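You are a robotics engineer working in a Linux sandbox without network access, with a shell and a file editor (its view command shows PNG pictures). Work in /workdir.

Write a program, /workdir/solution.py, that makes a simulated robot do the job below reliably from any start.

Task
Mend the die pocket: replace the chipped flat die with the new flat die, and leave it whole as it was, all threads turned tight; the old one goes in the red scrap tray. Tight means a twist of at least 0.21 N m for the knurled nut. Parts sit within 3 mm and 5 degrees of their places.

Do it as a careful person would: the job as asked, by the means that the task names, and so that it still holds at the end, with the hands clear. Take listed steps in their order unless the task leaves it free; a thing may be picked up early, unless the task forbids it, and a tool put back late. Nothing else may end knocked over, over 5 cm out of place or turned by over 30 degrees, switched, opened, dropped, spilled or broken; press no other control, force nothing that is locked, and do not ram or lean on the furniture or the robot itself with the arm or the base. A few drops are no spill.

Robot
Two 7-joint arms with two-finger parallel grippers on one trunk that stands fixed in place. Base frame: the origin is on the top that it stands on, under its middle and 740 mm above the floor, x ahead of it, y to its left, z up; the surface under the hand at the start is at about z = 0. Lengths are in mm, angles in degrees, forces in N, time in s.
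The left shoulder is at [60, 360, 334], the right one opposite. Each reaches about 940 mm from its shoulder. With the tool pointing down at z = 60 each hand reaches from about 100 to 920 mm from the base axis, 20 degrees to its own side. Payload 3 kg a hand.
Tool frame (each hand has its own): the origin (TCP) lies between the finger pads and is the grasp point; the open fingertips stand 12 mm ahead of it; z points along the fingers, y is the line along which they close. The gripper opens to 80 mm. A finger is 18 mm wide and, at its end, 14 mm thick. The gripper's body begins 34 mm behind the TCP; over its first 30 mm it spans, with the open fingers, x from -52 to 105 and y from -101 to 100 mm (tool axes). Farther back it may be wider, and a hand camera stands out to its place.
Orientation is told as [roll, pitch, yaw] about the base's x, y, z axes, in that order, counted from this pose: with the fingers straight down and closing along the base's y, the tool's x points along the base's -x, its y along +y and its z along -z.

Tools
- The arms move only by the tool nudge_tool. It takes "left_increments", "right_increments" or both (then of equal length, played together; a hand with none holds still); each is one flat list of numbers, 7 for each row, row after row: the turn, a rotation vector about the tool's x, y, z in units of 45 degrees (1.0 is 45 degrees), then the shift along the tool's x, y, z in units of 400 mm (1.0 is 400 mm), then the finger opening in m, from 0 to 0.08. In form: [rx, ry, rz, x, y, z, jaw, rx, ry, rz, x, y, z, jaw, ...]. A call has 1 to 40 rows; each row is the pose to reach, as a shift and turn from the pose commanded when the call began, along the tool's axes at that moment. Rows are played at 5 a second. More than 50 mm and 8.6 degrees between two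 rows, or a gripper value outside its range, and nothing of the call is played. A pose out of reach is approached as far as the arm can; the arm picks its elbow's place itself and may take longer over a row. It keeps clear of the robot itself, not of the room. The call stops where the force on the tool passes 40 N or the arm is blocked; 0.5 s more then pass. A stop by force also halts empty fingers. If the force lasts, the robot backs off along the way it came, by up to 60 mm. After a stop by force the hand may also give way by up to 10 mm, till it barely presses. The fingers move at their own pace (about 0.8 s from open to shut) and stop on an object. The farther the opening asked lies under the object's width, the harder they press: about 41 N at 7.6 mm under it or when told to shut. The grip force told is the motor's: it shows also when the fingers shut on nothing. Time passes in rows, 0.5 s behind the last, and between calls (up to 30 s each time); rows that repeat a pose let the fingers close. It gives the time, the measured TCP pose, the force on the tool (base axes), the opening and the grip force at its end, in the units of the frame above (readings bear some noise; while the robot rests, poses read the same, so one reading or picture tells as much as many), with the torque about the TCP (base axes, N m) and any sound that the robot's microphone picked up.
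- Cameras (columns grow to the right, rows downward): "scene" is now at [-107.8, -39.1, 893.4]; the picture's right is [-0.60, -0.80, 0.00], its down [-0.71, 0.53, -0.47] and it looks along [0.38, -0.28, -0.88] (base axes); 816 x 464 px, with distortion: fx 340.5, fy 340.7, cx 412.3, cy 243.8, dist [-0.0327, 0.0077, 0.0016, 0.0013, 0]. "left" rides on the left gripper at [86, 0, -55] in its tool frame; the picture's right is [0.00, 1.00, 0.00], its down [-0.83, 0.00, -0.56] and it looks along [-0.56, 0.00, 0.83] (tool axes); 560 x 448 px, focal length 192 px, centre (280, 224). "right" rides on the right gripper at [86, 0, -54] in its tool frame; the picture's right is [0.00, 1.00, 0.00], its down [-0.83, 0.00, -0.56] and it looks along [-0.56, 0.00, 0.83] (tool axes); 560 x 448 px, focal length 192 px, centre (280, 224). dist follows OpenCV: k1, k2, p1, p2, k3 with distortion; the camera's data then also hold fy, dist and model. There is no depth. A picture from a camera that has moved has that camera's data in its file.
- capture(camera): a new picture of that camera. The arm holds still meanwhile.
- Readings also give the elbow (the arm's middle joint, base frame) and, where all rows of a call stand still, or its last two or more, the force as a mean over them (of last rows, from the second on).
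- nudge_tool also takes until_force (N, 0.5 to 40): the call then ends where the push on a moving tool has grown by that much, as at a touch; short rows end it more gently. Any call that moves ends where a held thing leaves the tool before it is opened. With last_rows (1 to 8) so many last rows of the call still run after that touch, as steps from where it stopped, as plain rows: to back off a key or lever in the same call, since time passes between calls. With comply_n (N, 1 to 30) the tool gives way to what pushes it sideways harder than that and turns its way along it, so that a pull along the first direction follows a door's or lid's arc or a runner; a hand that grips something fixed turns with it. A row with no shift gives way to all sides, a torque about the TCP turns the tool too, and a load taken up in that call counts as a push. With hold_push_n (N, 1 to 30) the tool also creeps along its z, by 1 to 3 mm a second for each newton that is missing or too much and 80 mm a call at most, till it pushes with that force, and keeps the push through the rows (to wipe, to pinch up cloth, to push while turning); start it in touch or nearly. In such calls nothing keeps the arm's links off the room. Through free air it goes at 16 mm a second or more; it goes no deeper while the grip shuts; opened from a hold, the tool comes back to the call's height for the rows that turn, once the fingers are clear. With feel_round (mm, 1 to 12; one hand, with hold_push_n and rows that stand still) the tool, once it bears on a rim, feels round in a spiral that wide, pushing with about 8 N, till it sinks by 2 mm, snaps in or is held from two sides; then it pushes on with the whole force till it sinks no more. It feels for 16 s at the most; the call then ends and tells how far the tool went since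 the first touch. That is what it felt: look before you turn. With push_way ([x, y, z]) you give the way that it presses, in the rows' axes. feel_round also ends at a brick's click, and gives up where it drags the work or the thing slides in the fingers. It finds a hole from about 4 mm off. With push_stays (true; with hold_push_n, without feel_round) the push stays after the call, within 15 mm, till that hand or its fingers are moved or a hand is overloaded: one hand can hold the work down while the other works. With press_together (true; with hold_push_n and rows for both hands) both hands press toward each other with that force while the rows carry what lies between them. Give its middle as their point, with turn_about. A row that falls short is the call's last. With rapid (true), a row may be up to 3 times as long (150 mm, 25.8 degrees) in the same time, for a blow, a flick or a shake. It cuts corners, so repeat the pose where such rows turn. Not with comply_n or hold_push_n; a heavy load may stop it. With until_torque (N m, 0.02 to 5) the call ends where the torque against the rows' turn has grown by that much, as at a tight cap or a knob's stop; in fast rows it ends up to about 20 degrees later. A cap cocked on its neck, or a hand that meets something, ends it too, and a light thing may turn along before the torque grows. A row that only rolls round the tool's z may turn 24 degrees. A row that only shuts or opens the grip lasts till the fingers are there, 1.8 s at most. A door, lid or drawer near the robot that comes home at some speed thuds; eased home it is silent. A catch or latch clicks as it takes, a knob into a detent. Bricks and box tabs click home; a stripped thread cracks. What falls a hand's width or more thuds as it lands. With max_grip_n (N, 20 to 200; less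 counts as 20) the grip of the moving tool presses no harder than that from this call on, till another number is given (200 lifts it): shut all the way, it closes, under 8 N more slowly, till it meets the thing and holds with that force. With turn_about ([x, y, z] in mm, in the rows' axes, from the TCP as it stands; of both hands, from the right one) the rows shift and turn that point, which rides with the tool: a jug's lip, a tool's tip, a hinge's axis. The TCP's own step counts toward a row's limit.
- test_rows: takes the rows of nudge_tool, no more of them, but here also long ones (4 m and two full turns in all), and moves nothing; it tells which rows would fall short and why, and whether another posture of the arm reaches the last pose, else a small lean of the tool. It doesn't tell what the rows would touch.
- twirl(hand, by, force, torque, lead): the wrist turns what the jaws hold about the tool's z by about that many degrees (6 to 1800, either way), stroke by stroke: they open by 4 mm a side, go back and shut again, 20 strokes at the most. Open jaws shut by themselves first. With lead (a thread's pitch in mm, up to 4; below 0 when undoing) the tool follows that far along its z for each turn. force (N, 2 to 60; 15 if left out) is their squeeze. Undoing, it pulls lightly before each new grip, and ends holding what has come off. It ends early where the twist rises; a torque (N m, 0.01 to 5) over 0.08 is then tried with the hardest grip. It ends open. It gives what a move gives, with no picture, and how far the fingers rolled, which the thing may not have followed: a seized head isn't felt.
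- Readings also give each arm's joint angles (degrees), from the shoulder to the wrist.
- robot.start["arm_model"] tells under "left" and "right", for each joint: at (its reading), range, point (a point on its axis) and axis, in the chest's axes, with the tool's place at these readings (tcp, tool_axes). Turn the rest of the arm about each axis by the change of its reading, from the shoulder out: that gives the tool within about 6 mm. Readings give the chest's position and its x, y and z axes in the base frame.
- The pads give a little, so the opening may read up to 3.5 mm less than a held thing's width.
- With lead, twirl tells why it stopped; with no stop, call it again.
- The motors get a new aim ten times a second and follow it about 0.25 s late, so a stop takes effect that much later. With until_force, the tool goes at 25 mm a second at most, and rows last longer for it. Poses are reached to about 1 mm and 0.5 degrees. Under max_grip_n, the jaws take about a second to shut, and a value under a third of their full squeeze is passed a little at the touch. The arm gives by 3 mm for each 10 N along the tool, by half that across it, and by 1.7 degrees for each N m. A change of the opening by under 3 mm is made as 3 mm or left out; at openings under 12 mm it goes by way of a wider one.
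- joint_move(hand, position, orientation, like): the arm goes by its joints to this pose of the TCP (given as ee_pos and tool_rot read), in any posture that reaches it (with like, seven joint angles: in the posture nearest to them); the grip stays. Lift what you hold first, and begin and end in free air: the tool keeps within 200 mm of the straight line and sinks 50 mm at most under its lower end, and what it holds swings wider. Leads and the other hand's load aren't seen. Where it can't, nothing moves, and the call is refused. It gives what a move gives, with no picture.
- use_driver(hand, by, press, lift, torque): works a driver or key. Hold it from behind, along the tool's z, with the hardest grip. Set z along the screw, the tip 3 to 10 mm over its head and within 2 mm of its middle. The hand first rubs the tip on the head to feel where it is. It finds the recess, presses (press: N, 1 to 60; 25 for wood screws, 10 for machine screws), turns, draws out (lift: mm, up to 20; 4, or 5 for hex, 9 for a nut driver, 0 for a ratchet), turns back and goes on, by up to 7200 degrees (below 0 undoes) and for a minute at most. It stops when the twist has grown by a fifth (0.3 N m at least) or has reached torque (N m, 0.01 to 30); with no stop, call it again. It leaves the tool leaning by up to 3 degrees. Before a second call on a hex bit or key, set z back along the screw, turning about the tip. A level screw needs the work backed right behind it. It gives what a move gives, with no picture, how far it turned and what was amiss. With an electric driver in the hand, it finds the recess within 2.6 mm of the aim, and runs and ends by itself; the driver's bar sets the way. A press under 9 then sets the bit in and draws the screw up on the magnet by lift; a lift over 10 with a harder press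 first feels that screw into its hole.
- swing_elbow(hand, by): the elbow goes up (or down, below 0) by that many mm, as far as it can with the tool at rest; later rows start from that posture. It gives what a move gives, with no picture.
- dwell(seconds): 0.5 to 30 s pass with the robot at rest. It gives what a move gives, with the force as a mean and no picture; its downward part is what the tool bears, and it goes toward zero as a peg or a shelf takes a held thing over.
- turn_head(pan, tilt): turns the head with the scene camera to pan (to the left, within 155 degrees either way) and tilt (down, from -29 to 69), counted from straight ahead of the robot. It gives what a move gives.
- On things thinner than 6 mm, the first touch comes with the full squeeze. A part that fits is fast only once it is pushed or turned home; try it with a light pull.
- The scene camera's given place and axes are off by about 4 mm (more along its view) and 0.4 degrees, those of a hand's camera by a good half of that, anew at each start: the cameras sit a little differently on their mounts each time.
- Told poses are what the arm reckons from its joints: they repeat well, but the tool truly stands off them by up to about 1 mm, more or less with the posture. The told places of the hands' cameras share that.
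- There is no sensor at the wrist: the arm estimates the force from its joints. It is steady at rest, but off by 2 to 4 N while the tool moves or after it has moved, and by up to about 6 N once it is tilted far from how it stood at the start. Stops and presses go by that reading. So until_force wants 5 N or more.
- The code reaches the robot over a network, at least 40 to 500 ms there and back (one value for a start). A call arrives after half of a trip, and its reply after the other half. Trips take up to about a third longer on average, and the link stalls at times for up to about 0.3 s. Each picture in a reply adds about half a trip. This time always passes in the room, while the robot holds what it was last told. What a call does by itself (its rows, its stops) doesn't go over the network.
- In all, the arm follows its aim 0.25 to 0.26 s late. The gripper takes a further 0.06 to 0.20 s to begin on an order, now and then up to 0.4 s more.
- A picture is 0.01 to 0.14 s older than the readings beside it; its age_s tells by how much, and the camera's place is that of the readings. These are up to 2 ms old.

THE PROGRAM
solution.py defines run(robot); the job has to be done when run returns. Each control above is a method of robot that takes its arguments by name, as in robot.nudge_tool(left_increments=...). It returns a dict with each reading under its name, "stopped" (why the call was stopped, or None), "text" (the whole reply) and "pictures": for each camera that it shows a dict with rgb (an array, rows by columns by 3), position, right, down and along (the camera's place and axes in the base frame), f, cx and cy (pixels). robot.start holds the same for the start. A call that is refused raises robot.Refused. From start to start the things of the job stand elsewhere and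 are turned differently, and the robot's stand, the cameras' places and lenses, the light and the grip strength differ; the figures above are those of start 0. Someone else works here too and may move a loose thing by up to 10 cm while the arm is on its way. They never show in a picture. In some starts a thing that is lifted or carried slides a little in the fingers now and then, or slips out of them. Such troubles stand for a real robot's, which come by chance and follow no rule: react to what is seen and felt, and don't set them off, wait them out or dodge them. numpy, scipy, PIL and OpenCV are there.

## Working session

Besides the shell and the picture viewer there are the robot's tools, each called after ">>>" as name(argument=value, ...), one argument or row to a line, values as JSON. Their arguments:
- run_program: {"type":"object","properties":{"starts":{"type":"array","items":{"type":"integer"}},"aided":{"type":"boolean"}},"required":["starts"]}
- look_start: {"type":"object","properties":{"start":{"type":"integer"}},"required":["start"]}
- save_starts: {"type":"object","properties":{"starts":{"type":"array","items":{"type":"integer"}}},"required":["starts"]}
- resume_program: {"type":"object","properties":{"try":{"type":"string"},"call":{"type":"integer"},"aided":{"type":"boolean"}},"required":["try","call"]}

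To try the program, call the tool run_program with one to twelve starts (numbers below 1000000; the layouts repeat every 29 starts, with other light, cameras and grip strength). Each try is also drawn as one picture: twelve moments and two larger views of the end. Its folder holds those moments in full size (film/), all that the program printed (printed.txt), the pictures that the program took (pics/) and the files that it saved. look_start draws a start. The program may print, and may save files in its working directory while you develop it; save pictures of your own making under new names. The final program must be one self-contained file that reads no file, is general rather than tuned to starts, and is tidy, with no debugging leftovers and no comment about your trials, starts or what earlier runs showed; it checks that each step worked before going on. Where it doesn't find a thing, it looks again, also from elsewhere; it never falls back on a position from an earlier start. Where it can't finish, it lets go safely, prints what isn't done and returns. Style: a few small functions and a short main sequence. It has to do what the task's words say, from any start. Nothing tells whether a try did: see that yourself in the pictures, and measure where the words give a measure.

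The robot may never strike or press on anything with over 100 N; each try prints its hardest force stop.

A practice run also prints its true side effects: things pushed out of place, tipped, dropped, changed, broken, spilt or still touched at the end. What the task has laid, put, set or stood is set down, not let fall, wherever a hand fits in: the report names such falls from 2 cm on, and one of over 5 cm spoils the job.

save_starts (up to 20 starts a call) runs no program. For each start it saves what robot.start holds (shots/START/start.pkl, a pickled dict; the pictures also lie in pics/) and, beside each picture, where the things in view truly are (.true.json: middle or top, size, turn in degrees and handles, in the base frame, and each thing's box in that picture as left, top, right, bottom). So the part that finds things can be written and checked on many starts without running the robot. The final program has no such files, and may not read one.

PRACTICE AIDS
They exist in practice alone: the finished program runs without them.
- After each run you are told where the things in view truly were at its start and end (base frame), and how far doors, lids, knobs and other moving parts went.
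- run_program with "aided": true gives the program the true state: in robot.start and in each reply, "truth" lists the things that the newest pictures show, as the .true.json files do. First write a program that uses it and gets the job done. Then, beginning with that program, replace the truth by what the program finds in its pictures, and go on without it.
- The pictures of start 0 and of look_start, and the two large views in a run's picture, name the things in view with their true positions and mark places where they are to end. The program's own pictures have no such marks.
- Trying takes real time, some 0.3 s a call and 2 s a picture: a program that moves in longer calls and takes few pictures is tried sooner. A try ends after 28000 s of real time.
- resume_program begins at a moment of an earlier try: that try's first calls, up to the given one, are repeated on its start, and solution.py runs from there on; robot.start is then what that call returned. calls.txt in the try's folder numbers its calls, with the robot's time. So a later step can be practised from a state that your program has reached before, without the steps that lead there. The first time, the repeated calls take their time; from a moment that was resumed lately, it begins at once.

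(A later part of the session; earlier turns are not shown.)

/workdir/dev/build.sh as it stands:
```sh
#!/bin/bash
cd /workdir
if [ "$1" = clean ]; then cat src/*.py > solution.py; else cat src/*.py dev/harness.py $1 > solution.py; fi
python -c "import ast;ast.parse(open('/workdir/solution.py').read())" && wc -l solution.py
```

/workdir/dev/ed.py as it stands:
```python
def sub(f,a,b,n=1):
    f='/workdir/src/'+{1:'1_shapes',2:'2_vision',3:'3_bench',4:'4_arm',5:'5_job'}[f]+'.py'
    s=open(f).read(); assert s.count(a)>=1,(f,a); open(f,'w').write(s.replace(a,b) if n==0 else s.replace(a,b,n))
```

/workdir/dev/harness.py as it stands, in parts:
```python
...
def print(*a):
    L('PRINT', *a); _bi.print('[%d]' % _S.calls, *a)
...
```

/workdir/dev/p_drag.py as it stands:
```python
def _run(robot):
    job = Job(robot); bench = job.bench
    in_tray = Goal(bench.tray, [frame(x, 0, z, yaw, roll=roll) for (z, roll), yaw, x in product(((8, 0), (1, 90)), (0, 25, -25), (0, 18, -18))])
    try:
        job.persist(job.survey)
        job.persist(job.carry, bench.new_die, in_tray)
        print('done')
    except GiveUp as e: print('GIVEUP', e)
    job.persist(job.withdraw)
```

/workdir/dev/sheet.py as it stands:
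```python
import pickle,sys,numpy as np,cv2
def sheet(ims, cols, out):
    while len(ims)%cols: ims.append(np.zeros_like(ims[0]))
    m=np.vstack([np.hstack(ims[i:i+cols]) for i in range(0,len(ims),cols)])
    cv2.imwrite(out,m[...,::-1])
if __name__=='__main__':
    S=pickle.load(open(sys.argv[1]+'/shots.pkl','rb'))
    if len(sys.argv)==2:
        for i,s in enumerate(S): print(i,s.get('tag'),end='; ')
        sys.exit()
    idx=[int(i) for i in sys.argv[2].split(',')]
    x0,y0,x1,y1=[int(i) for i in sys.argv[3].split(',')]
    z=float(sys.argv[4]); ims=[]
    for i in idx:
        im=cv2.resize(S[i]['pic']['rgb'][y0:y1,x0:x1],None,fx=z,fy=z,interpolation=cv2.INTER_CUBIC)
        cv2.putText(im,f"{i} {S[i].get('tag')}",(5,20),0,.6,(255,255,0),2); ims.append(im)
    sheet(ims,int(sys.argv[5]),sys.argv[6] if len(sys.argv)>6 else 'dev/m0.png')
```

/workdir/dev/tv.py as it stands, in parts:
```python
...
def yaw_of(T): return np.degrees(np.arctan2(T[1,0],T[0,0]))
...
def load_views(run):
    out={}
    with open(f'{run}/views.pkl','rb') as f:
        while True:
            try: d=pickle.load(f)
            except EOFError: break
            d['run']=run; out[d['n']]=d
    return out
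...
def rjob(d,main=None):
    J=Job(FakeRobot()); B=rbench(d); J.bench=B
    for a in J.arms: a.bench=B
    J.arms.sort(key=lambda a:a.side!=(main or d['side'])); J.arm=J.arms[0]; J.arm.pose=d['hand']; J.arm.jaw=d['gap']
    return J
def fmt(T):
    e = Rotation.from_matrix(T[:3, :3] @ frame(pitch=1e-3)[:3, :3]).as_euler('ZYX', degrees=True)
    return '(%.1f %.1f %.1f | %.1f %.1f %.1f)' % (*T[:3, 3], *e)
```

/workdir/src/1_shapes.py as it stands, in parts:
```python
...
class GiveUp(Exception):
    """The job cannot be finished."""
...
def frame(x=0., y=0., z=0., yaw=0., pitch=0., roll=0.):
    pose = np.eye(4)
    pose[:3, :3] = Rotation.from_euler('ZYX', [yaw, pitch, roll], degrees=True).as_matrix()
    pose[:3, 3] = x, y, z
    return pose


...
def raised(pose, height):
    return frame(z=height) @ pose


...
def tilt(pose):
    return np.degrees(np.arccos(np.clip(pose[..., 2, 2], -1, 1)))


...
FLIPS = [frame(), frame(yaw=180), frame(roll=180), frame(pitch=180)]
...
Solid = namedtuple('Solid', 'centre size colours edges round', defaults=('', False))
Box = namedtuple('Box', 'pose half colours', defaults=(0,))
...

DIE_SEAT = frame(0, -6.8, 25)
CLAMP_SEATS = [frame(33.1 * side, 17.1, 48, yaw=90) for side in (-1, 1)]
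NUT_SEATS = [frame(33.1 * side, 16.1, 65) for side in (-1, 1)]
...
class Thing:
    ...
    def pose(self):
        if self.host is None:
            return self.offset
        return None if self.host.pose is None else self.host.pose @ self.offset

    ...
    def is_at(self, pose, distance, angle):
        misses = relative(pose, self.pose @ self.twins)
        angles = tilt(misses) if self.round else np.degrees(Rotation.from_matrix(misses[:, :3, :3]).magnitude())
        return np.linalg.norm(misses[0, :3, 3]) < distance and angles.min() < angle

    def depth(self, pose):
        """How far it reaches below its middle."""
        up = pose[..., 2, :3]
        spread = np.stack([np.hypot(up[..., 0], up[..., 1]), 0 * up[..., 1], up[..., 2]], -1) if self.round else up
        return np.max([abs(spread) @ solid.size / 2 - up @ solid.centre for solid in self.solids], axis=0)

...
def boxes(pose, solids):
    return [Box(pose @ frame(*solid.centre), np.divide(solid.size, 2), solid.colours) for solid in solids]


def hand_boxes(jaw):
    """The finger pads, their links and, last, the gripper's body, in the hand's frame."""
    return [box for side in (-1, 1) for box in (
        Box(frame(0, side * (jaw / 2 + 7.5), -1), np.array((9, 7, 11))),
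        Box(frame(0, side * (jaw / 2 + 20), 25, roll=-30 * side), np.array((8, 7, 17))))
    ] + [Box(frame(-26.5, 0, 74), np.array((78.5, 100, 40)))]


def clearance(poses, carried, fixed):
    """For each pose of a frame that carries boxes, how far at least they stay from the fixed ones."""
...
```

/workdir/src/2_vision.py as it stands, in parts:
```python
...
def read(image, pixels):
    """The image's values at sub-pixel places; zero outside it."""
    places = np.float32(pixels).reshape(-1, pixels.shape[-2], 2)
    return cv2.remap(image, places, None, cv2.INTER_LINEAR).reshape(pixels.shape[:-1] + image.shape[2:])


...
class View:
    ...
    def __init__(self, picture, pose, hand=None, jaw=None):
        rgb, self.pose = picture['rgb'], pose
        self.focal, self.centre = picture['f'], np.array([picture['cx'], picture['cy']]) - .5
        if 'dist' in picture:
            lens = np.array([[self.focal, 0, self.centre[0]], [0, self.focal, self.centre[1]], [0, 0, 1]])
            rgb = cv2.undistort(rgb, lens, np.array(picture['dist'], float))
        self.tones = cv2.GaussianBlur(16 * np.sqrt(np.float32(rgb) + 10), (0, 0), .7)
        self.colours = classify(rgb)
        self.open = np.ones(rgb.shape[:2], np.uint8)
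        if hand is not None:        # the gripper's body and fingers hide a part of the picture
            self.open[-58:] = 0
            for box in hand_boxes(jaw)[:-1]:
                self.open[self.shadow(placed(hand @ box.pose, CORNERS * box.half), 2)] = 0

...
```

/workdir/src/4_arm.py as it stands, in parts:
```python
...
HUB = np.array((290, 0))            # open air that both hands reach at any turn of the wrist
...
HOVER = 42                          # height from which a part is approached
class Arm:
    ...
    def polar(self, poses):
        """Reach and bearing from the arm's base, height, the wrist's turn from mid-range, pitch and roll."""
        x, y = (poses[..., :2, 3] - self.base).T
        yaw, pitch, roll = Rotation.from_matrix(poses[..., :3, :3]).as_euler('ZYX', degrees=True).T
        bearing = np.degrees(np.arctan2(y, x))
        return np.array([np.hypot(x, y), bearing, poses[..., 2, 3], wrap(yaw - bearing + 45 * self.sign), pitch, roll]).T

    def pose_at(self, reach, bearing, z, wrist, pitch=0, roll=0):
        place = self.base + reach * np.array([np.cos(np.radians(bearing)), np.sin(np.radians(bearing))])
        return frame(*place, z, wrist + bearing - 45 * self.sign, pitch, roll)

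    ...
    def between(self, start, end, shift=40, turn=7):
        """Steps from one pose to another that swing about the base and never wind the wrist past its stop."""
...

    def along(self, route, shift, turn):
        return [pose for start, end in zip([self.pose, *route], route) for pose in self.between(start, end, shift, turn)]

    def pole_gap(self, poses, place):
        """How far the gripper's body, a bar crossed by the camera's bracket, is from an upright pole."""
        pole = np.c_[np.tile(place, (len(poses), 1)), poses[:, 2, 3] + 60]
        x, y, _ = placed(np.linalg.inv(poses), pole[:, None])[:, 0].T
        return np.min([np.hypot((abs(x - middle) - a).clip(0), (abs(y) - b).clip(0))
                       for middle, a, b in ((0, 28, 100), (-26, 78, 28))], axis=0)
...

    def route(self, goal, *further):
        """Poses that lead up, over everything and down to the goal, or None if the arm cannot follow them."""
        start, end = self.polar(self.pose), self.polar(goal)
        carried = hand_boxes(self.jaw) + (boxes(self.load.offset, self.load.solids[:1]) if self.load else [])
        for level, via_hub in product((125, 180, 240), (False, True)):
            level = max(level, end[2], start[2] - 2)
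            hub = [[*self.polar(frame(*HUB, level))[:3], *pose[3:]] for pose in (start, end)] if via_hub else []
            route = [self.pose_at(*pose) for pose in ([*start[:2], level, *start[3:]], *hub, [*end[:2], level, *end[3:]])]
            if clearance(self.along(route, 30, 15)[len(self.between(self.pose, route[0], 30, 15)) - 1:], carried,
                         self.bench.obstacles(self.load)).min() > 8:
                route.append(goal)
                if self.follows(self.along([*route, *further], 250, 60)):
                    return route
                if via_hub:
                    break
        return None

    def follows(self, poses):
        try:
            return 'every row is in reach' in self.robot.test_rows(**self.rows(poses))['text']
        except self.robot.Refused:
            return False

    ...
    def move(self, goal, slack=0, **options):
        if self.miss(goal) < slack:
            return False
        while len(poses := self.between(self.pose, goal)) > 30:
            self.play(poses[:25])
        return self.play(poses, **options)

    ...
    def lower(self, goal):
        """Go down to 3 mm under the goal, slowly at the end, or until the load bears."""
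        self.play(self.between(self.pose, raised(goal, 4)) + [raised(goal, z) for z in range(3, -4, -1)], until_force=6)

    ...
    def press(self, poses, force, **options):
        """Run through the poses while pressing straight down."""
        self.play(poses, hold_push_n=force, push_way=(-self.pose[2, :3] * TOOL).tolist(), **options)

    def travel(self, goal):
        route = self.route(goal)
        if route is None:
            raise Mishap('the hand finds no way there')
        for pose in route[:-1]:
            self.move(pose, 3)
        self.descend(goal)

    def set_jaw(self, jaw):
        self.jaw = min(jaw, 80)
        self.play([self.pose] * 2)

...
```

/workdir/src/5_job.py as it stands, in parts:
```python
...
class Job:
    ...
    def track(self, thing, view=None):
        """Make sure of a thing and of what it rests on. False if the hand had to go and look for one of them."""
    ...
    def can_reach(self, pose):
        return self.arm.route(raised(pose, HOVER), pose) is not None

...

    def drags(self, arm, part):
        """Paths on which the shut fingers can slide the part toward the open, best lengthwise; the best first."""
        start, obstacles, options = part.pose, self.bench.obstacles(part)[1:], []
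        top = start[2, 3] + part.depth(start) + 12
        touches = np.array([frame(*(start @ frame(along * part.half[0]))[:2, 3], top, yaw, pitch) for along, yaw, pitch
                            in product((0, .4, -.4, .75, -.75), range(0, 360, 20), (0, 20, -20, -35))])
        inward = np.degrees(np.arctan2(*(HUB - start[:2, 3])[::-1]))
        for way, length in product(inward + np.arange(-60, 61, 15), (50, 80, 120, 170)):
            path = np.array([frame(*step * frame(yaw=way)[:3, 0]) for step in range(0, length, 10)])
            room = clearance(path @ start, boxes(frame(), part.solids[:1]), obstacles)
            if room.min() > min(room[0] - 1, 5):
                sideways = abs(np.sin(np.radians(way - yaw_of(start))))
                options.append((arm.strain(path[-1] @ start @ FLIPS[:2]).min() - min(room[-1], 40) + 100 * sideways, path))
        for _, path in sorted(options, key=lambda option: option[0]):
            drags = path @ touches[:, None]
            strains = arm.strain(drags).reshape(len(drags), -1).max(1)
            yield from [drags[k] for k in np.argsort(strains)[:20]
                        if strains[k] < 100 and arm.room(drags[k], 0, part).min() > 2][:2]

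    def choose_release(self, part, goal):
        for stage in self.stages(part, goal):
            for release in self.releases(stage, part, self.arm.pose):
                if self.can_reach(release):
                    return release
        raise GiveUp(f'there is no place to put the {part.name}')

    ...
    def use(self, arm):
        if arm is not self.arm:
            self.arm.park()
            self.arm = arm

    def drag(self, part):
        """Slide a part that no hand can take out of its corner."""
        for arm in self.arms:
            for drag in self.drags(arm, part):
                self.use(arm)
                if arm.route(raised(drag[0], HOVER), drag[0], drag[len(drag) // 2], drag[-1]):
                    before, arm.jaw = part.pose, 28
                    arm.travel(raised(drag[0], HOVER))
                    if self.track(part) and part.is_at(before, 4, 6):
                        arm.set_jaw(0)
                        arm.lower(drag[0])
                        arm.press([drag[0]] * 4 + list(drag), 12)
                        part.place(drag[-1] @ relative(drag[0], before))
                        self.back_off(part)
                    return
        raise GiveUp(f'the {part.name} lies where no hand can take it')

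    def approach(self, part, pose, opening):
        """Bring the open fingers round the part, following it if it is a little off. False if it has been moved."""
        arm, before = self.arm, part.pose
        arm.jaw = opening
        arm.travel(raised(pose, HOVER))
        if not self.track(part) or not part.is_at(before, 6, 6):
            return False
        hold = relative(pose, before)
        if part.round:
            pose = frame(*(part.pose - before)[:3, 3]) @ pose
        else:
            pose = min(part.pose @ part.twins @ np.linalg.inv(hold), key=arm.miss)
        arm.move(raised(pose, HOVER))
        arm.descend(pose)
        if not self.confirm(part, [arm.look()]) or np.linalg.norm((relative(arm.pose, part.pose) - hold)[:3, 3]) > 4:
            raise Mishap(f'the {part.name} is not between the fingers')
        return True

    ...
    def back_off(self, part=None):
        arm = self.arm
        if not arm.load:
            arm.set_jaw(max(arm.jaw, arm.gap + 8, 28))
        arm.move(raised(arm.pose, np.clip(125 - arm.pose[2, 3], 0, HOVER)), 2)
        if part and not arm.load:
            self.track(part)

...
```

View /workdir/dev/m0.png

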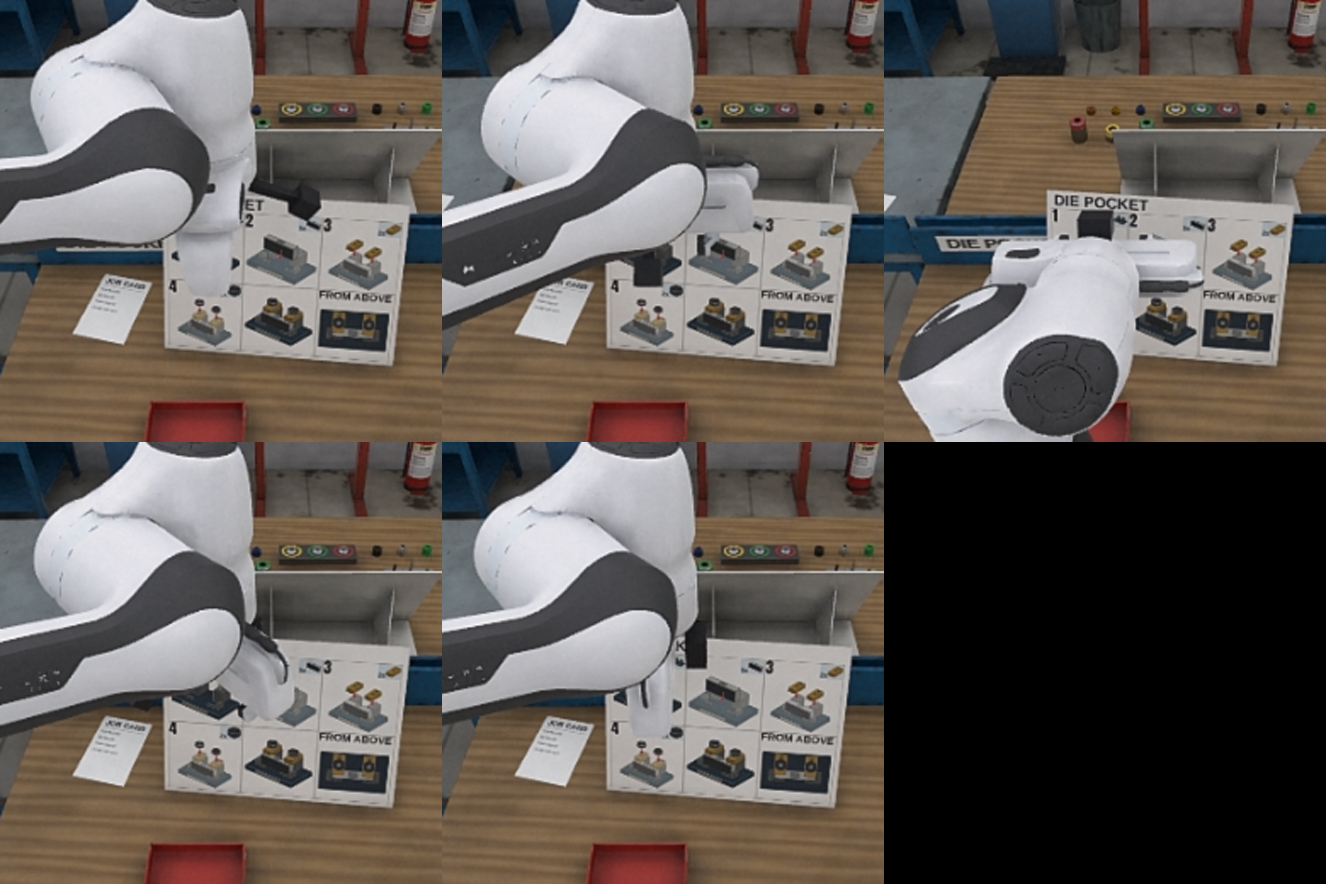

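```bash
cd /workdir; cp -r src /tmp/src_bak1; cat dev/ed.py; python - <<'EOF'
import sys; sys.path.insert(0,'dev')
from ed import sub
sub(1,'''    """The finger pads, their links and, last, the gripper's body, in the hand's frame."""
    return [box for side in (-1, 1) for box in (
        Box(frame(0, side * (jaw / 2 + 7.5), -1), np.array((9, 7, 11))),
        Box(frame(0, side * (jaw / 2 + 20), 25, roll=-30 * side), np.array((8, 7, 17))))
    ] + [Box(frame(-26.5, 0, 74), np.array((78.5, 100, 40)))]
''','''    """The two finger pads and their links, then the gripper's body, its camera and the wrist, in the hand's frame."""
    fingers = [box for side in (-1, 1) for box in (
        Box(frame(0, side * (jaw / 2 + 7.5), -1), np.array((9, 7, 11))),
        Box(frame(0, side * (jaw / 2 + 20), 25, roll=-30 * side), np.array((8, 7, 17))))]
    return fingers + boxes(frame(), HAND)
''')
sub(1,'''
DIE_SEAT =''','''HAND = [Solid((9, 0, 74), (86, 202, 80), 0), Solid((-68, 0, 74), (74, 50, 80), 0), Solid((0, 0, 184), (96, 96, 140), 0)]

DIE_SEAT =''')
sub(2,'hand_boxes(jaw)[:-1]','hand_boxes(jaw)[:4]')
sub(4,'''    def along(self, route, shift, turn):
        return [pose for start, end in zip([self.pose, *route], route) for pose in self.between(start, end, shift, turn)]
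''','''    def along(self, route, shift, turn):
        return [pose for start, end in zip(route, route[1:]) for pose in self.between(start, end, shift, turn)]

    def lifted(self, pose, level, share=0):
        """The pose at this level at least, and that share of the way to the hub."""
        place, hub = self.polar(pose), self.polar(frame(*HUB))
        return self.pose_at(*(place + share * (hub - place))[:2], max(level, place[2] - 1), *place[3:])
''')
s=open('src/4_arm.py').read()
a=s.index('    def route('); b=s.index('    def follows(')
s=s[:a]+'''    def is_clear(self, *route):
        carried = hand_boxes(self.jaw) + (boxes(self.load.offset, self.load.solids[:1]) if self.load else [])
        return clearance(self.along(route, 20, 15), carried, self.bench.obstacles(self.load)).min() > 8

    def gate(self, pose, level):
        """Where the way from a pose reaches the level: straight above it, or slanting away if the robot is close."""
        straight, slanted = self.lifted(pose, level), self.lifted(pose, level, .2)
        return slanted if self.strain(straight) > 50 and self.is_clear(pose, slanted) else straight

    def route(self, goal, *further):
        """Poses that lead up, over everything and down to the goal, or None if the arm cannot follow them."""
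        for level, via_hub in product((125, 180, 240), (False, True)):
            level = level if via_hub else max(level, goal[2, 3], self.pose[2, 3] - 1)
            route = [self.gate(pose, level) for pose in (self.pose, goal)]
            route[1:1] = [self.lifted(pose, level, 1) for pose in (self.pose, goal) if via_hub]
            if self.is_clear(*route):
                if self.follows(self.along([self.pose, *route, goal, *further], 250, 60)):
                    return [*route, goal]
                if via_hub:
                    break
        return None

'''+s[b:]
open('src/4_arm.py','w').write(s)
s=open('src/5_job.py').read()
a=s.index('    def drags('); b=s.index('    def choose_release(')
s=s[:a]+'''    def slides(self, arm, part):
        """Shifts, the best first, by which the part can slide to where it is easier to take; lengthwise is safest."""
        start, obstacles, options = part.pose, self.bench.obstacles(part)[1:], []
        for way, length in product(range(0, 360, 15), (60, 100, 150)):
            path = np.array([frame(*step * frame(yaw=way)[:3, 0]) for step in range(0, length + 1, 10)]) @ start
            room = clearance(path, boxes(frame(), part.solids[:1]), obstacles)
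            strain = min(arm.strain(path[-1] @ frame(along * part.half[0]) @ FLIPS[:2]).min() for along in (-.75, .75))
            if room.min() > min(room[0] - 1, 5) and strain < 90:
                sideways = abs(np.sin(np.radians(way - yaw_of(start))))
                options.append((strain - min(room[-1], 40) + 100 * sideways + length / 5, (path[-1] - start)[:3, 3]))
        return [shift for _, shift in sorted(options, key=lambda option: option[0])]

    def choose_drag(self, arm, part):
        """A path on which the shut fingers, pressing on the part's top and righting themselves, can slide it."""
        top, slides = part.pose[2, 3] + part.depth(part.pose) + 12, self.slides(arm, part)
        touches = np.array([frame(*(part.pose @ frame(along * part.half[0]))[:2, 3], top, *angles) for along, *angles
                            in product((0, .75, -.75), range(0, 360, 15), (0, 30, -15, -30), (0, 20, -20))])
        costs = arm.strain(touches) + tilt(touches)
        for touch in touches[np.argsort(costs)[:min(np.sum(costs < 160), 150)]]:
            if arm.room(touch, 0, part) > 2 and self.can_reach(touch):
                for shift in slides:
                    drag = [touch, *arm.between(touch, frame(*touch[:3, 3] + shift, yaw_of(touch)), 8, 4)]
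                    if arm.room(drag, 0, part).min() > 2 and arm.route(raised(touch, HOVER), *drag[::2], drag[-1]):
                        return drag
        return None

'''+s[b:]
a=s.index('    def drag('); b=s.index('    def approach(')
s=s[:a]+'''    def drag(self, part):
        """Slide a part that no hand can take out of its corner."""
        for arm in self.arms:
            self.use(arm)
            if drag := self.choose_drag(arm, part):
                break
        else:
            raise GiveUp(f'the {part.name} lies where no hand can take it')
        before, arm.jaw = part.pose, 28
        arm.travel(raised(drag[0], HOVER))
        if self.track(part) and part.is_at(before, 4, 6):
            arm.set_jaw(0)
            arm.lower(drag[0])
            arm.press(drag[:1] * 4 + drag, 12)
            part.place(frame(*(drag[-1] - drag[0])[:3, 3]) @ before)
            self.back_off(part)

'''+s[b:]
s=s.replace('''        arm.move(raised(arm.pose, np.clip(125 - arm.pose[2, 3], 0, HOVER)), 2)
''','''        with suppress(Mishap):
            arm.move(raised(arm.pose, np.clip(125 - arm.pose[2, 3], 0, HOVER)), 2)
''')
open('src/5_job.py','w').write(s)
EOF
cat > /tmp/cnt.py <<'EOF'
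import sys; sys.path.insert(0,'dev')
from tv import *
V=load_views('runs/026_start28'); J=rjob(V[12]); arm=J.arm; part=J.bench.new_die; part.place(frame(65,-240,17,-20)); start=part.pose
for s in J.slides(arm,part): print(s)
R=arm.route
def route(goal,*f):
    if len(f)<3: print('touch',fmt(f[0]), arm.strain(f[0])); return True
    print('    drag',fmt(f[-1])); return None
arm.route=route
J.choose_drag(arm,part)
EOF
python /tmp/cnt.py | head -120
```

```text
def sub(f,a,b,n=1):
    f='/workdir/src/'+{1:'1_shapes',2:'2_vision',3:'3_bench',4:'4_arm',5:'5_job'}[f]+'.py'
    s=open(f).read(); assert s.count(a)>=1,(f,a); open(f,'w').write(s.replace(a,b) if n==0 else s.replace(a,b,n))
[-144.89   38.82    0.  ]
[-86.6  50.    0. ]
[-129.9   75.     0. ]
[-96.59  25.88   0.  ]
[144.89 -38.82   0.  ]
[150.   0.   0.]
[-70.71  70.71   0.  ]
[-51.96  30.     0.  ]
[-57.96  15.53   0.  ]
[-42.43  42.43   0.  ]
[-106.07  106.07    0.  ]
[-30.    51.96   0.  ]
[-38.82 144.89   0.  ]
[-50.   86.6   0. ]
[-15.53  57.96   0.  ]
[-75.  129.9   0. ]
[-25.88  96.59   0.  ]
[  0. 100.   0.]
[ 0. 60.  0.]
[86.6 50.   0. ]
touch (33.3 -228.5 46.0 | -75.0 -15.0 0.0) [85.38]
    drag (-111.6 -189.6 46.0 | -75.0 0.0 0.0)
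    drag (-53.3 -178.5 46.0 | -75.0 0.0 0.0)
    drag (-96.6 -153.5 46.0 | -75.0 0.0 0.0)
    drag (-63.3 -202.6 46.0 | -75.0 0.0 0.0)
    drag (178.2 -267.3 46.0 | -75.0 0.0 0.0)
    drag (-37.4 -157.7 46.0 | -75.0 0.0 0.0)
    drag (-18.7 -198.5 46.0 | -75.0 0.0 0.0)
    drag (-24.7 -212.9 46.0 | -75.0 0.0 0.0)
    drag (-9.1 -186.0 46.0 | -75.0 0.0 0.0)
    drag (-72.8 -122.4 46.0 | -75.0 0.0 0.0)
    drag (3.3 -176.5 46.0 | -75.0 0.0 0.0)
    drag (-5.5 -83.6 46.0 | -75.0 0.0 0.0)
    drag (-16.7 -141.9 46.0 | -75.0 0.0 0.0)
    drag (17.8 -170.5 46.0 | -75.0 0.0 0.0)
    drag (-41.7 -98.6 46.0 | -75.0 0.0 0.0)
    drag (7.4 -131.9 46.0 | -75.0 0.0 0.0)
    drag (33.3 -128.5 46.0 | -75.0 0.0 0.0)
    drag (33.3 -168.5 46.0 | -75.0 0.0 0.0)
touch (33.3 -228.5 46.0 | -90.0 -15.0 0.0) [92.19]
    drag (-111.6 -189.6 46.0 | -90.0 0.0 0.0)
    drag (-53.3 -178.5 46.0 | -90.0 0.0 0.0)
    drag (-96.6 -153.5 46.0 | -90.0 0.0 0.0)
    drag (-63.3 -202.6 46.0 | -90.0 0.0 0.0)
    drag (178.2 -267.3 46.0 | -90.0 0.0 0.0)
    drag (-37.4 -157.7 46.0 | -90.0 0.0 0.0)
    drag (-18.7 -198.5 46.0 | -90.0 0.0 0.0)
    drag (-24.7 -212.9 46.0 | -90.0 0.0 0.0)
    drag (-9.1 -186.0 46.0 | -90.0 0.0 0.0)
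    drag (-72.8 -122.4 46.0 | -90.0 0.0 0.0)
    drag (3.3 -176.5 46.0 | -90.0 0.0 0.0)
    drag (-5.5 -83.6 46.0 | -90.0 0.0 0.0)
    drag (-16.7 -141.9 46.0 | -90.0 0.0 0.0)
    drag (17.8 -170.5 46.0 | -90.0 0.0 0.0)
    drag (-41.7 -98.6 46.0 | -90.0 0.0 0.0)
    drag (7.4 -131.9 46.0 | -90.0 0.0 0.0)
    drag (33.3 -128.5 46.0 | -90.0 0.0 0.0)
    drag (33.3 -168.5 46.0 | -90.0 0.0 0.0)
    drag (119.9 -178.5 46.0 | -90.0 0.0 0.0)
touch (33.3 -228.5 46.0 | -75.0 -15.0 -20.0) [85.38]
    drag (-111.6 -189.6 46.0 | -75.0 0.0 0.0)
    drag (-53.3 -178.5 46.0 | -75.0 0.0 0.0)
    drag (-96.6 -153.5 46.0 | -75.0 0.0 0.0)
    drag (-63.3 -202.6 46.0 | -75.0 0.0 0.0)
    drag (178.2 -267.3 46.0 | -75.0 0.0 0.0)
    drag (-37.4 -157.7 46.0 | -75.0 0.0 0.0)
    drag (-18.7 -198.5 46.0 | -75.0 0.0 0.0)
    drag (-24.7 -212.9 46.0 | -75.0 0.0 0.0)
    drag (-9.1 -186.0 46.0 | -75.0 0.0 0.0)
    drag (-72.8 -122.4 46.0 | -75.0 0.0 0.0)
    drag (3.3 -176.5 46.0 | -75.0 0.0 0.0)
    drag (-5.5 -83.6 46.0 | -75.0 0.0 0.0)
    drag (-16.7 -141.9 46.0 | -75.0 0.0 0.0)
    drag (17.8 -170.5 46.0 | -75.0 0.0 0.0)
    drag (-41.7 -98.6 46.0 | -75.0 0.0 0.0)
    drag (7.4 -131.9 46.0 | -75.0 0.0 0.0)
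    drag (33.3 -128.5 46.0 | -75.0 0.0 0.0)
    drag (33.3 -168.5 46.0 | -75.0 0.0 0.0)
touch (33.3 -228.5 46.0 | -75.0 -15.0 20.0) [85.38]
    drag (-111.6 -189.6 46.0 | -75.0 0.0 0.0)
    drag (-53.3 -178.5 46.0 | -75.0 0.0 0.0)
    drag (-96.6 -153.5 46.0 | -75.0 0.0 0.0)
    drag (-63.3 -202.6 46.0 | -75.0 0.0 0.0)
    drag (178.2 -267.3 46.0 | -75.0 0.0 0.0)
    drag (-37.4 -157.7 46.0 | -75.0 0.0 0.0)
    drag (-18.7 -198.5 46.0 | -75.0 0.0 0.0)
    drag (-24.7 -212.9 46.0 | -75.0 0.0 0.0)
    drag (-9.1 -186.0 46.0 | -75.0 0.0 0.0)
    drag (-72.8 -122.4 46.0 | -75.0 0.0 0.0)
    drag (3.3 -176.5 46.0 | -75.0 0.0 0.0)
    drag (-5.5 -83.6 46.0 | -75.0 0.0 0.0)
    drag (-16.7 -141.9 46.0 | -75.0 0.0 0.0)
    drag (17.8 -170.5 46.0 | -75.0 0.0 0.0)
    drag (-41.7 -98.6 46.0 | -75.0 0.0 0.0)
    drag (7.4 -131.9 46.0 | -75.0 0.0 0.0)
    drag (33.3 -128.5 46.0 | -75.0 0.0 0.0)
    drag (33.3 -168.5 46.0 | -75.0 0.0 0.0)
    drag (119.9 -178.5 46.0 | -75.0 0.0 0.0)
touch (33.3 -228.5 46.0 | -75.0 -30.0 0.0) [82.32]
    drag (-111.6 -189.6 46.0 | -75.0 0.0 0.0)
    drag (-53.3 -178.5 46.0 | -75.0 0.0 0.0)
    drag (-96.6 -153.5 46.0 | -75.0 0.0 0.0)
    drag (-63.3 -202.6 46.0 | -75.0 0.0 0.0)
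    drag (178.2 -267.3 46.0 | -75.0 0.0 0.0)
    drag (-37.4 -157.7 46.0 | -75.0 0.0 0.0)
    drag (-18.7 -198.5 46.0 | -75.0 0.0 0.0)
    drag (-24.7 -212.9 46.0 | -75.0 0.0 0.0)
    drag (-9.1 -186.0 46.0 | -75.0 0.0 0.0)
    drag (-72.8 -122.4 46.0 | -75.0 0.0 0.0)
    drag (3.3 -176.5 46.0 | -75.0 0.0 0.0)
    drag (-5.5 -83.6 46.0 | -75.0 0.0 0.0)
    drag (-16.7 -141.9 46.0 | -75.0 0.0 0.0)
    drag (17.8 -170.5 46.0 | -75.0 0.0 0.0)
    drag (-41.7 -98.6 46.0 | -75.0 0.0 0.0)
    drag (7.4 -131.9 46.0 | -75.0 0.0 0.0)
    drag (33.3 -128.5 46.0 | -75.0 0.0 0.0)
    drag (33.3 -168.5 46.0 | -75.0 0.0 0.0)
touch (33.3 -228.5 46.0 | -60.0 -15.0 -0.0) [100.93]
    drag (-111.6 -189.6 46.0 | -60.0 0.0 0.0)
    drag (-53.3 -178.5 46.0 | -60.0 0.0 -0.0)Traceback (most recent call last):
  File "/tmp/cnt.py", line 10, in <module>
    J.choose_drag(arm,part)
    ~~~~~~~~~~~~~^^^^^^^^^^
  File "<string>", line 915, in choose_drag
  File "/tmp/cnt.py", line 8, in route
    print('    drag',fmt(f[-1])); return None
    ~~~~~^^^^^^^^^^^^^^^^^^^^^^^
BrokenPipeError: [Errno 32] Broken pipe
```

```bash
cd /workdir; python - <<'EOF'
import sys; sys.path.insert(0,'dev')
from ed import sub
sub(4,'''far, near, twisted or close to the robot. From 100 on it is hopeless."""''','''far, near, twisted, behind the mast or close to the robot. 100 is hopeless."""''')
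sub(4,'reach, _, _, wrist, _, _ =','reach, bearing, _, wrist, _, _ =')
sub(4,'''(abs(wrist) - 110) / 52, (60 - room) / 65])''','''(abs(wrist) - 110) / 52,
                           (-self.sign * bearing - 82) / 13, (60 - room) / 65])''')
EOF
python /tmp/cnt.py > /tmp/o.txt; head -24 /tmp/o.txt; grep -c touch /tmp/o.txt; grep touch /tmp/o.txt | head -40;  dev/build.sh dev/p_drag.py
```

```text
[144.89 -38.82   0.  ]
[150.   0.   0.]
[-38.82 144.89   0.  ]
[-50.   86.6   0. ]
[-25.88  96.59   0.  ]
[ 0. 60.  0.]
[  0. 100.   0.]
[86.6 50.   0. ]
touch (33.3 -228.5 46.0 | -75.0 -15.0 0.0) [85.38]
    drag (178.2 -267.3 46.0 | -75.0 0.0 0.0)
    drag (-5.5 -83.6 46.0 | -75.0 0.0 0.0)
    drag (-16.7 -141.9 46.0 | -75.0 0.0 0.0)
    drag (7.4 -131.9 46.0 | -75.0 0.0 0.0)
    drag (33.3 -168.5 46.0 | -75.0 0.0 0.0)
    drag (33.3 -128.5 46.0 | -75.0 0.0 0.0)
touch (33.3 -228.5 46.0 | -90.0 -15.0 0.0) [92.19]
    drag (178.2 -267.3 46.0 | -90.0 0.0 0.0)
    drag (-5.5 -83.6 46.0 | -90.0 0.0 0.0)
    drag (-16.7 -141.9 46.0 | -90.0 0.0 0.0)
    drag (7.4 -131.9 46.0 | -90.0 0.0 0.0)
    drag (33.3 -168.5 46.0 | -90.0 0.0 0.0)
    drag (33.3 -128.5 46.0 | -90.0 0.0 0.0)
    drag (119.9 -178.5 46.0 | -90.0 0.0 0.0)
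touch (33.3 -228.5 46.0 | -75.0 -15.0 -20.0) [85.38]
52
touch (33.3 -228.5 46.0 | -75.0 -15.0 0.0) [85.38]
touch (33.3 -228.5 46.0 | -90.0 -15.0 0.0) [92.19]
touch (33.3 -228.5 46.0 | -75.0 -15.0 -20.0) [85.38]
touch (33.3 -228.5 46.0 | -60.0 -15.0 -0.0) [100.93]
touch (33.3 -228.5 46.0 | -90.0 -15.0 -20.0) [92.19]
touch (33.3 -228.5 46.0 | -75.0 -30.0 -20.0) [82.32]
touch (33.3 -228.5 46.0 | -75.0 -30.0 0.0) [88.05]
touch (33.3 -228.5 46.0 | -90.0 -30.0 0.0) [88.3]
touch (33.3 -228.5 46.0 | -75.0 0.0 0.0) [119.4]
touch (33.3 -228.5 46.0 | -60.0 -15.0 -20.0) [97.27]
touch (33.3 -228.5 46.0 | -105.0 -15.0 0.0) [107.14]
touch (33.3 -228.5 46.0 | -90.0 -30.0 -20.0) [88.25]
touch (33.3 -228.5 46.0 | -45.0 -15.0 0.0) [108.84]
touch (33.3 -228.5 46.0 | -45.0 -15.0 -20.0) [99.21]
touch (33.3 -228.5 46.0 | -120.0 -15.0 0.0) [110.52]
touch (33.3 -228.5 46.0 | -120.0 -30.0 0.0) [96.68]
touch (33.3 -228.5 46.0 | -90.0 0.0 0.0) [127.71]
touch (33.3 -228.5 46.0 | -105.0 -30.0 0.0) [99.95]
touch (33.3 -228.5 46.0 | -105.0 -15.0 20.0) [107.69]
touch (33.3 -228.5 46.0 | -45.0 0.0 -20.0) [113.]
touch (33.3 -228.5 46.0 | -60.0 -30.0 -20.0) [98.18]
touch (33.3 -228.5 46.0 | -105.0 0.0 20.0) [114.09]
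touch (33.3 -228.5 46.0 | -120.0 -15.0 20.0) [110.52]
touch (33.3 -228.5 46.0 | -105.0 -30.0 -20.0) [100.87]
touch (33.3 -228.5 46.0 | -60.0 -30.0 0.0) [106.55]
touch (33.3 -228.5 46.0 | -60.0 0.0 -0.0) [137.84]
touch (33.3 -228.5 46.0 | -60.0 0.0 -20.0) [119.22]
touch (33.3 -228.5 46.0 | -75.0 0.0 -20.0) [119.4]
touch (33.3 -228.5 46.0 | -75.0 0.0 20.0) [119.4]
touch (33.3 -228.5 46.0 | -90.0 0.0 20.0) [121.09]
touch (33.3 -228.5 46.0 | -45.0 0.0 -0.0) [141.77]
touch (33.3 -228.5 46.0 | -120.0 -30.0 20.0) [106.43]
touch (33.3 -228.5 46.0 | -105.0 -30.0 20.0) [106.53]
touch (65.0 -240.0 46.0 | -90.0 -15.0 0.0) [128.07]
touch (33.3 -228.5 46.0 | -105.0 0.0 0.0) [143.18]
touch (33.3 -228.5 46.0 | -90.0 -15.0 20.0) [118.69]
touch (33.3 -228.5 46.0 | -120.0 -30.0 -20.0) [108.81]
touch (33.3 -228.5 46.0 | -105.0 -15.0 -20.0) [119.88]
touch (33.3 -228.5 46.0 | -45.0 -30.0 -20.0) [109.25]
touch (33.3 -228.5 46.0 | -90.0 0.0 -20.0) [127.71]
1269 solution.py
```

>>> run_program(
  starts=[28,11,14,7],
  aided=true,
)

```text
start 28: the program ran to its end; ended at 1084 s after 1262 calls; force stops 0; side effects: none; picture: runs/029_start28/film.png
truly, at the start (base frame, mm): die pocket middle [181.0, -90.0, 37.0], turned -121.0 degrees; flat die middle [65.0, -240.0, 17.0], turned -20.0 degrees; die clamp middle [212.0, -70.0, 56.0], turned -121.0 degrees; die clamp middle [178.0, -127.0, 56.0], turned -121.0 degrees; knurled nut middle [211.0, -70.0, 70.0], turned -121.0 degrees; knurled nut middle [178.0, -127.0, 70.0], turned -121.0 degrees; chipped flat die middle [175.0, -87.0, 33.0], turned -121.0 degrees; red scrap tray top [300.0, 130.0, 4.0], turned -90.0 degrees; leaflet middle [543.0, -13.0, 133.0], turned -95.0 degrees; leaflet middle [841.0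, -120.0, 133.0], turned 90.0 degrees; job card middle [820.0, -560.0, 0.0], turned 77.0 degrees; job card middle [560.0, 320.0, 0.0], turned -103.0 degrees; scrap tray middle [300.0, 130.0, 15.0], turned -90.0 degrees
truly, at the end (base frame, mm): die pocket middle [181.0, -90.0, 37.0], turned -121.0 degrees; flat die middle [65.0, -240.0, 17.0], turned -20.0 degrees; die clamp middle [212.0, -70.0, 56.0], turned -121.0 degrees; die clamp middle [178.0, -127.0, 56.0], turned -121.0 degrees; knurled nut middle [211.0, -70.0, 70.0], turned -121.0 degrees; knurled nut middle [178.0, -127.0, 70.0], turned -121.0 degrees; chipped flat die middle [175.0, -87.0, 33.0], turned -121.0 degrees; red scrap tray top [300.0, 130.0, 4.0], turned -90.0 degrees
[178] Trying again: stopped in row 3 (left hand): the arm was blocked (arm near the robot's body); the commanded pose is now the measured one.
[251] Trying again: stopped in row 3 (left hand): the arm was blocked (arm near the robot's body); the commanded pose is now the measured one.
[382] Trying again: the hand does not get there.
[544] Trying again: the hand does not get there.
[749] Trying again: the hand does not get there.
[830] Trying again: the hand does not get there.
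[970] Trying again: stopped in row 7 (left hand): the arm was blocked (arm near the robot's body); the commanded pose is now the measured one.
[1034] Trying again: stopped in row 3 (left hand): the arm was blocked (arm near the robot's body); the commanded pose is now the measured one.
[1152] Trying again: stopped in row 7 (left hand): the arm was blocked (arm near the robot's body); the commanded pose is now the measured one.
[1256] Trying again: stopped in row 3 (left hand): the arm was blocked (arm near the robot's body); the commanded pose is now the measured one.
[1256] GIVEUP it failed again and again
calls 1262 views 93 tests 988 clock 1084 wall 1025 cpu 316

start 11: the program ran to its end; ended at 128 s after 111 calls; force stops 0; side effects: none; picture: runs/029_start11/film.png
truly, at the start (base frame, mm): die pocket middle [302.0, -134.0, 37.0], turned -75.0 degrees; flat die middle [146.0, -248.0, 17.0], turned -171.0 degrees; die clamp middle [310.0, -97.0, 56.0], turned -75.0 degrees; die clamp middle [326.0, -161.0, 56.0], turned -75.0 degrees; knurled nut middle [309.0, -98.0, 70.0], turned -75.0 degrees; knurled nut middle [326.0, -161.0, 70.0], turned -75.0 degrees; chipped flat die middle [296.0, -135.0, 33.0], turned -75.0 degrees; red scrap tray top [400.0, 180.0, 4.0], turned -90.0 degrees; leaflet middle [600.0, -98.0, 133.0], turned -92.0 degrees; job card middle [660.0, 370.0, 0.0], turned -103.0 degrees; job card middle [920.0, -510.0, 0.0], turned 77.0 degrees; scrap tray middle [400.0, 180.0, 15.0], turned -90.0 degrees; leaflet middle [941.0, -70.0, 133.0], turned 90.0 degrees
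truly, at the end (base frame, mm): die pocket middle [302.0, -134.0, 37.0], turned -75.0 degrees; flat die middle [402.0, 181.0, 21.0], turned -90.0 degrees; die clamp middle [310.0, -97.0, 56.0], turned -75.0 degrees; die clamp middle [326.0, -161.0, 56.0], turned -75.0 degrees; knurled nut middle [309.0, -98.0, 70.0], turned -75.0 degrees; knurled nut middle [326.0, -161.0, 70.0], turned -75.0 degrees; chipped flat die middle [296.0, -135.0, 33.0], turned -75.0 degrees; red scrap tray top [400.0, 180.0, 4.0], turned -90.0 degrees
[105] done
calls 111 views 17 tests 56 clock 128 wall 90 cpu 9

start 14: the program ran to its end; ended at 264 s after 159 calls; force stops 0; side effects: none; picture: runs/029_start14/film.png
truly, at the start (base frame, mm): die pocket middle [276.0, 0.0, 37.0], turned -138.0 degrees; flat die middle [187.0, -292.0, 17.0], turned 127.0 degrees; die clamp middle [311.0, 10.0, 56.0], turned -138.0 degrees; die clamp middle [263.0, -35.0, 56.0], turned -138.0 degrees; knurled nut middle [311.0, 11.0, 70.0], turned -138.0 degrees; knurled nut middle [262.0, -34.0, 70.0], turned -138.0 degrees; chipped flat die middle [272.0, 5.0, 33.0], turned -138.0 degrees; red scrap tray top [400.0, 180.0, 4.0], turned -90.0 degrees; job card middle [660.0, 370.0, 0.0], turned -103.0 degrees; leaflet middle [591.0, 64.0, 133.0], turned -98.0 degrees; scrap tray middle [400.0, 180.0, 15.0], turned -90.0 degrees
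truly, at the end (base frame, mm): die pocket middle [276.0, 0.0, 37.0], turned -138.0 degrees; flat die middle [402.0, 198.0, 21.0], turned -115.0 degrees; die clamp middle [311.0, 10.0, 56.0], turned -138.0 degrees; die clamp middle [263.0, -35.0, 56.0], turned -138.0 degrees; knurled nut middle [311.0, 11.0, 70.0], turned -138.0 degrees; knurled nut middle [262.0, -34.0, 70.0], turned -138.0 degrees; chipped flat die middle [272.0, 5.0, 33.0], turned -138.0 degrees; red scrap tray top [400.0, 180.0, 4.0], turned -90.0 degrees
[153] done
calls 159 views 29 tests 55 clock 264 wall 155 cpu 11

start 7: the program ran to its end; ended at 118 s after 88 calls; force stops 0; side effects: none; picture: runs/029_start7/film.png
truly, at the start (base frame, mm): die pocket middle [266.0, -118.0, 37.0], turned -128.0 degrees; flat die middle [66.0, -168.0, 17.0], turned 118.0 degrees; die clamp middle [300.0, -103.0, 56.0], turned -128.0 degrees; die clamp middle [260.0, -155.0, 56.0], turned -128.0 degrees; knurled nut middle [299.0, -102.0, 70.0], turned -128.0 degrees; knurled nut middle [259.0, -154.0, 70.0], turned -128.0 degrees; chipped flat die middle [262.0, -115.0, 33.0], turned -128.0 degrees; red scrap tray top [300.0, 130.0, 4.0], turned -90.0 degrees; leaflet middle [552.0, -33.0, 133.0], turned -89.0 degrees; leaflet middle [841.0, -120.0, 133.0], turned 90.0 degrees; job card middle [560.0, 320.0, 0.0], turned -103.0 degrees; scrap tray middle [300.0, 130.0, 15.0], turned -90.0 degrees
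truly, at the end (base frame, mm): die pocket middle [266.0, -118.0, 37.0], turned -128.0 degrees; flat die middle [303.0, 129.0, 21.0], turned 90.0 degrees; die clamp middle [300.0, -103.0, 56.0], turned -128.0 degrees; die clamp middle [260.0, -155.0, 56.0], turned -128.0 degrees; knurled nut middle [299.0, -102.0, 70.0], turned -128.0 degrees; knurled nut middle [259.0, -154.0, 70.0], turned -128.0 degrees; chipped flat die middle [262.0, -115.0, 33.0], turned -128.0 degrees; red scrap tray top [300.0, 130.0, 4.0], turned -90.0 degrees
[82] done
calls 88 views 17 tests 32 clock 118 wall 75 cpu 6
```

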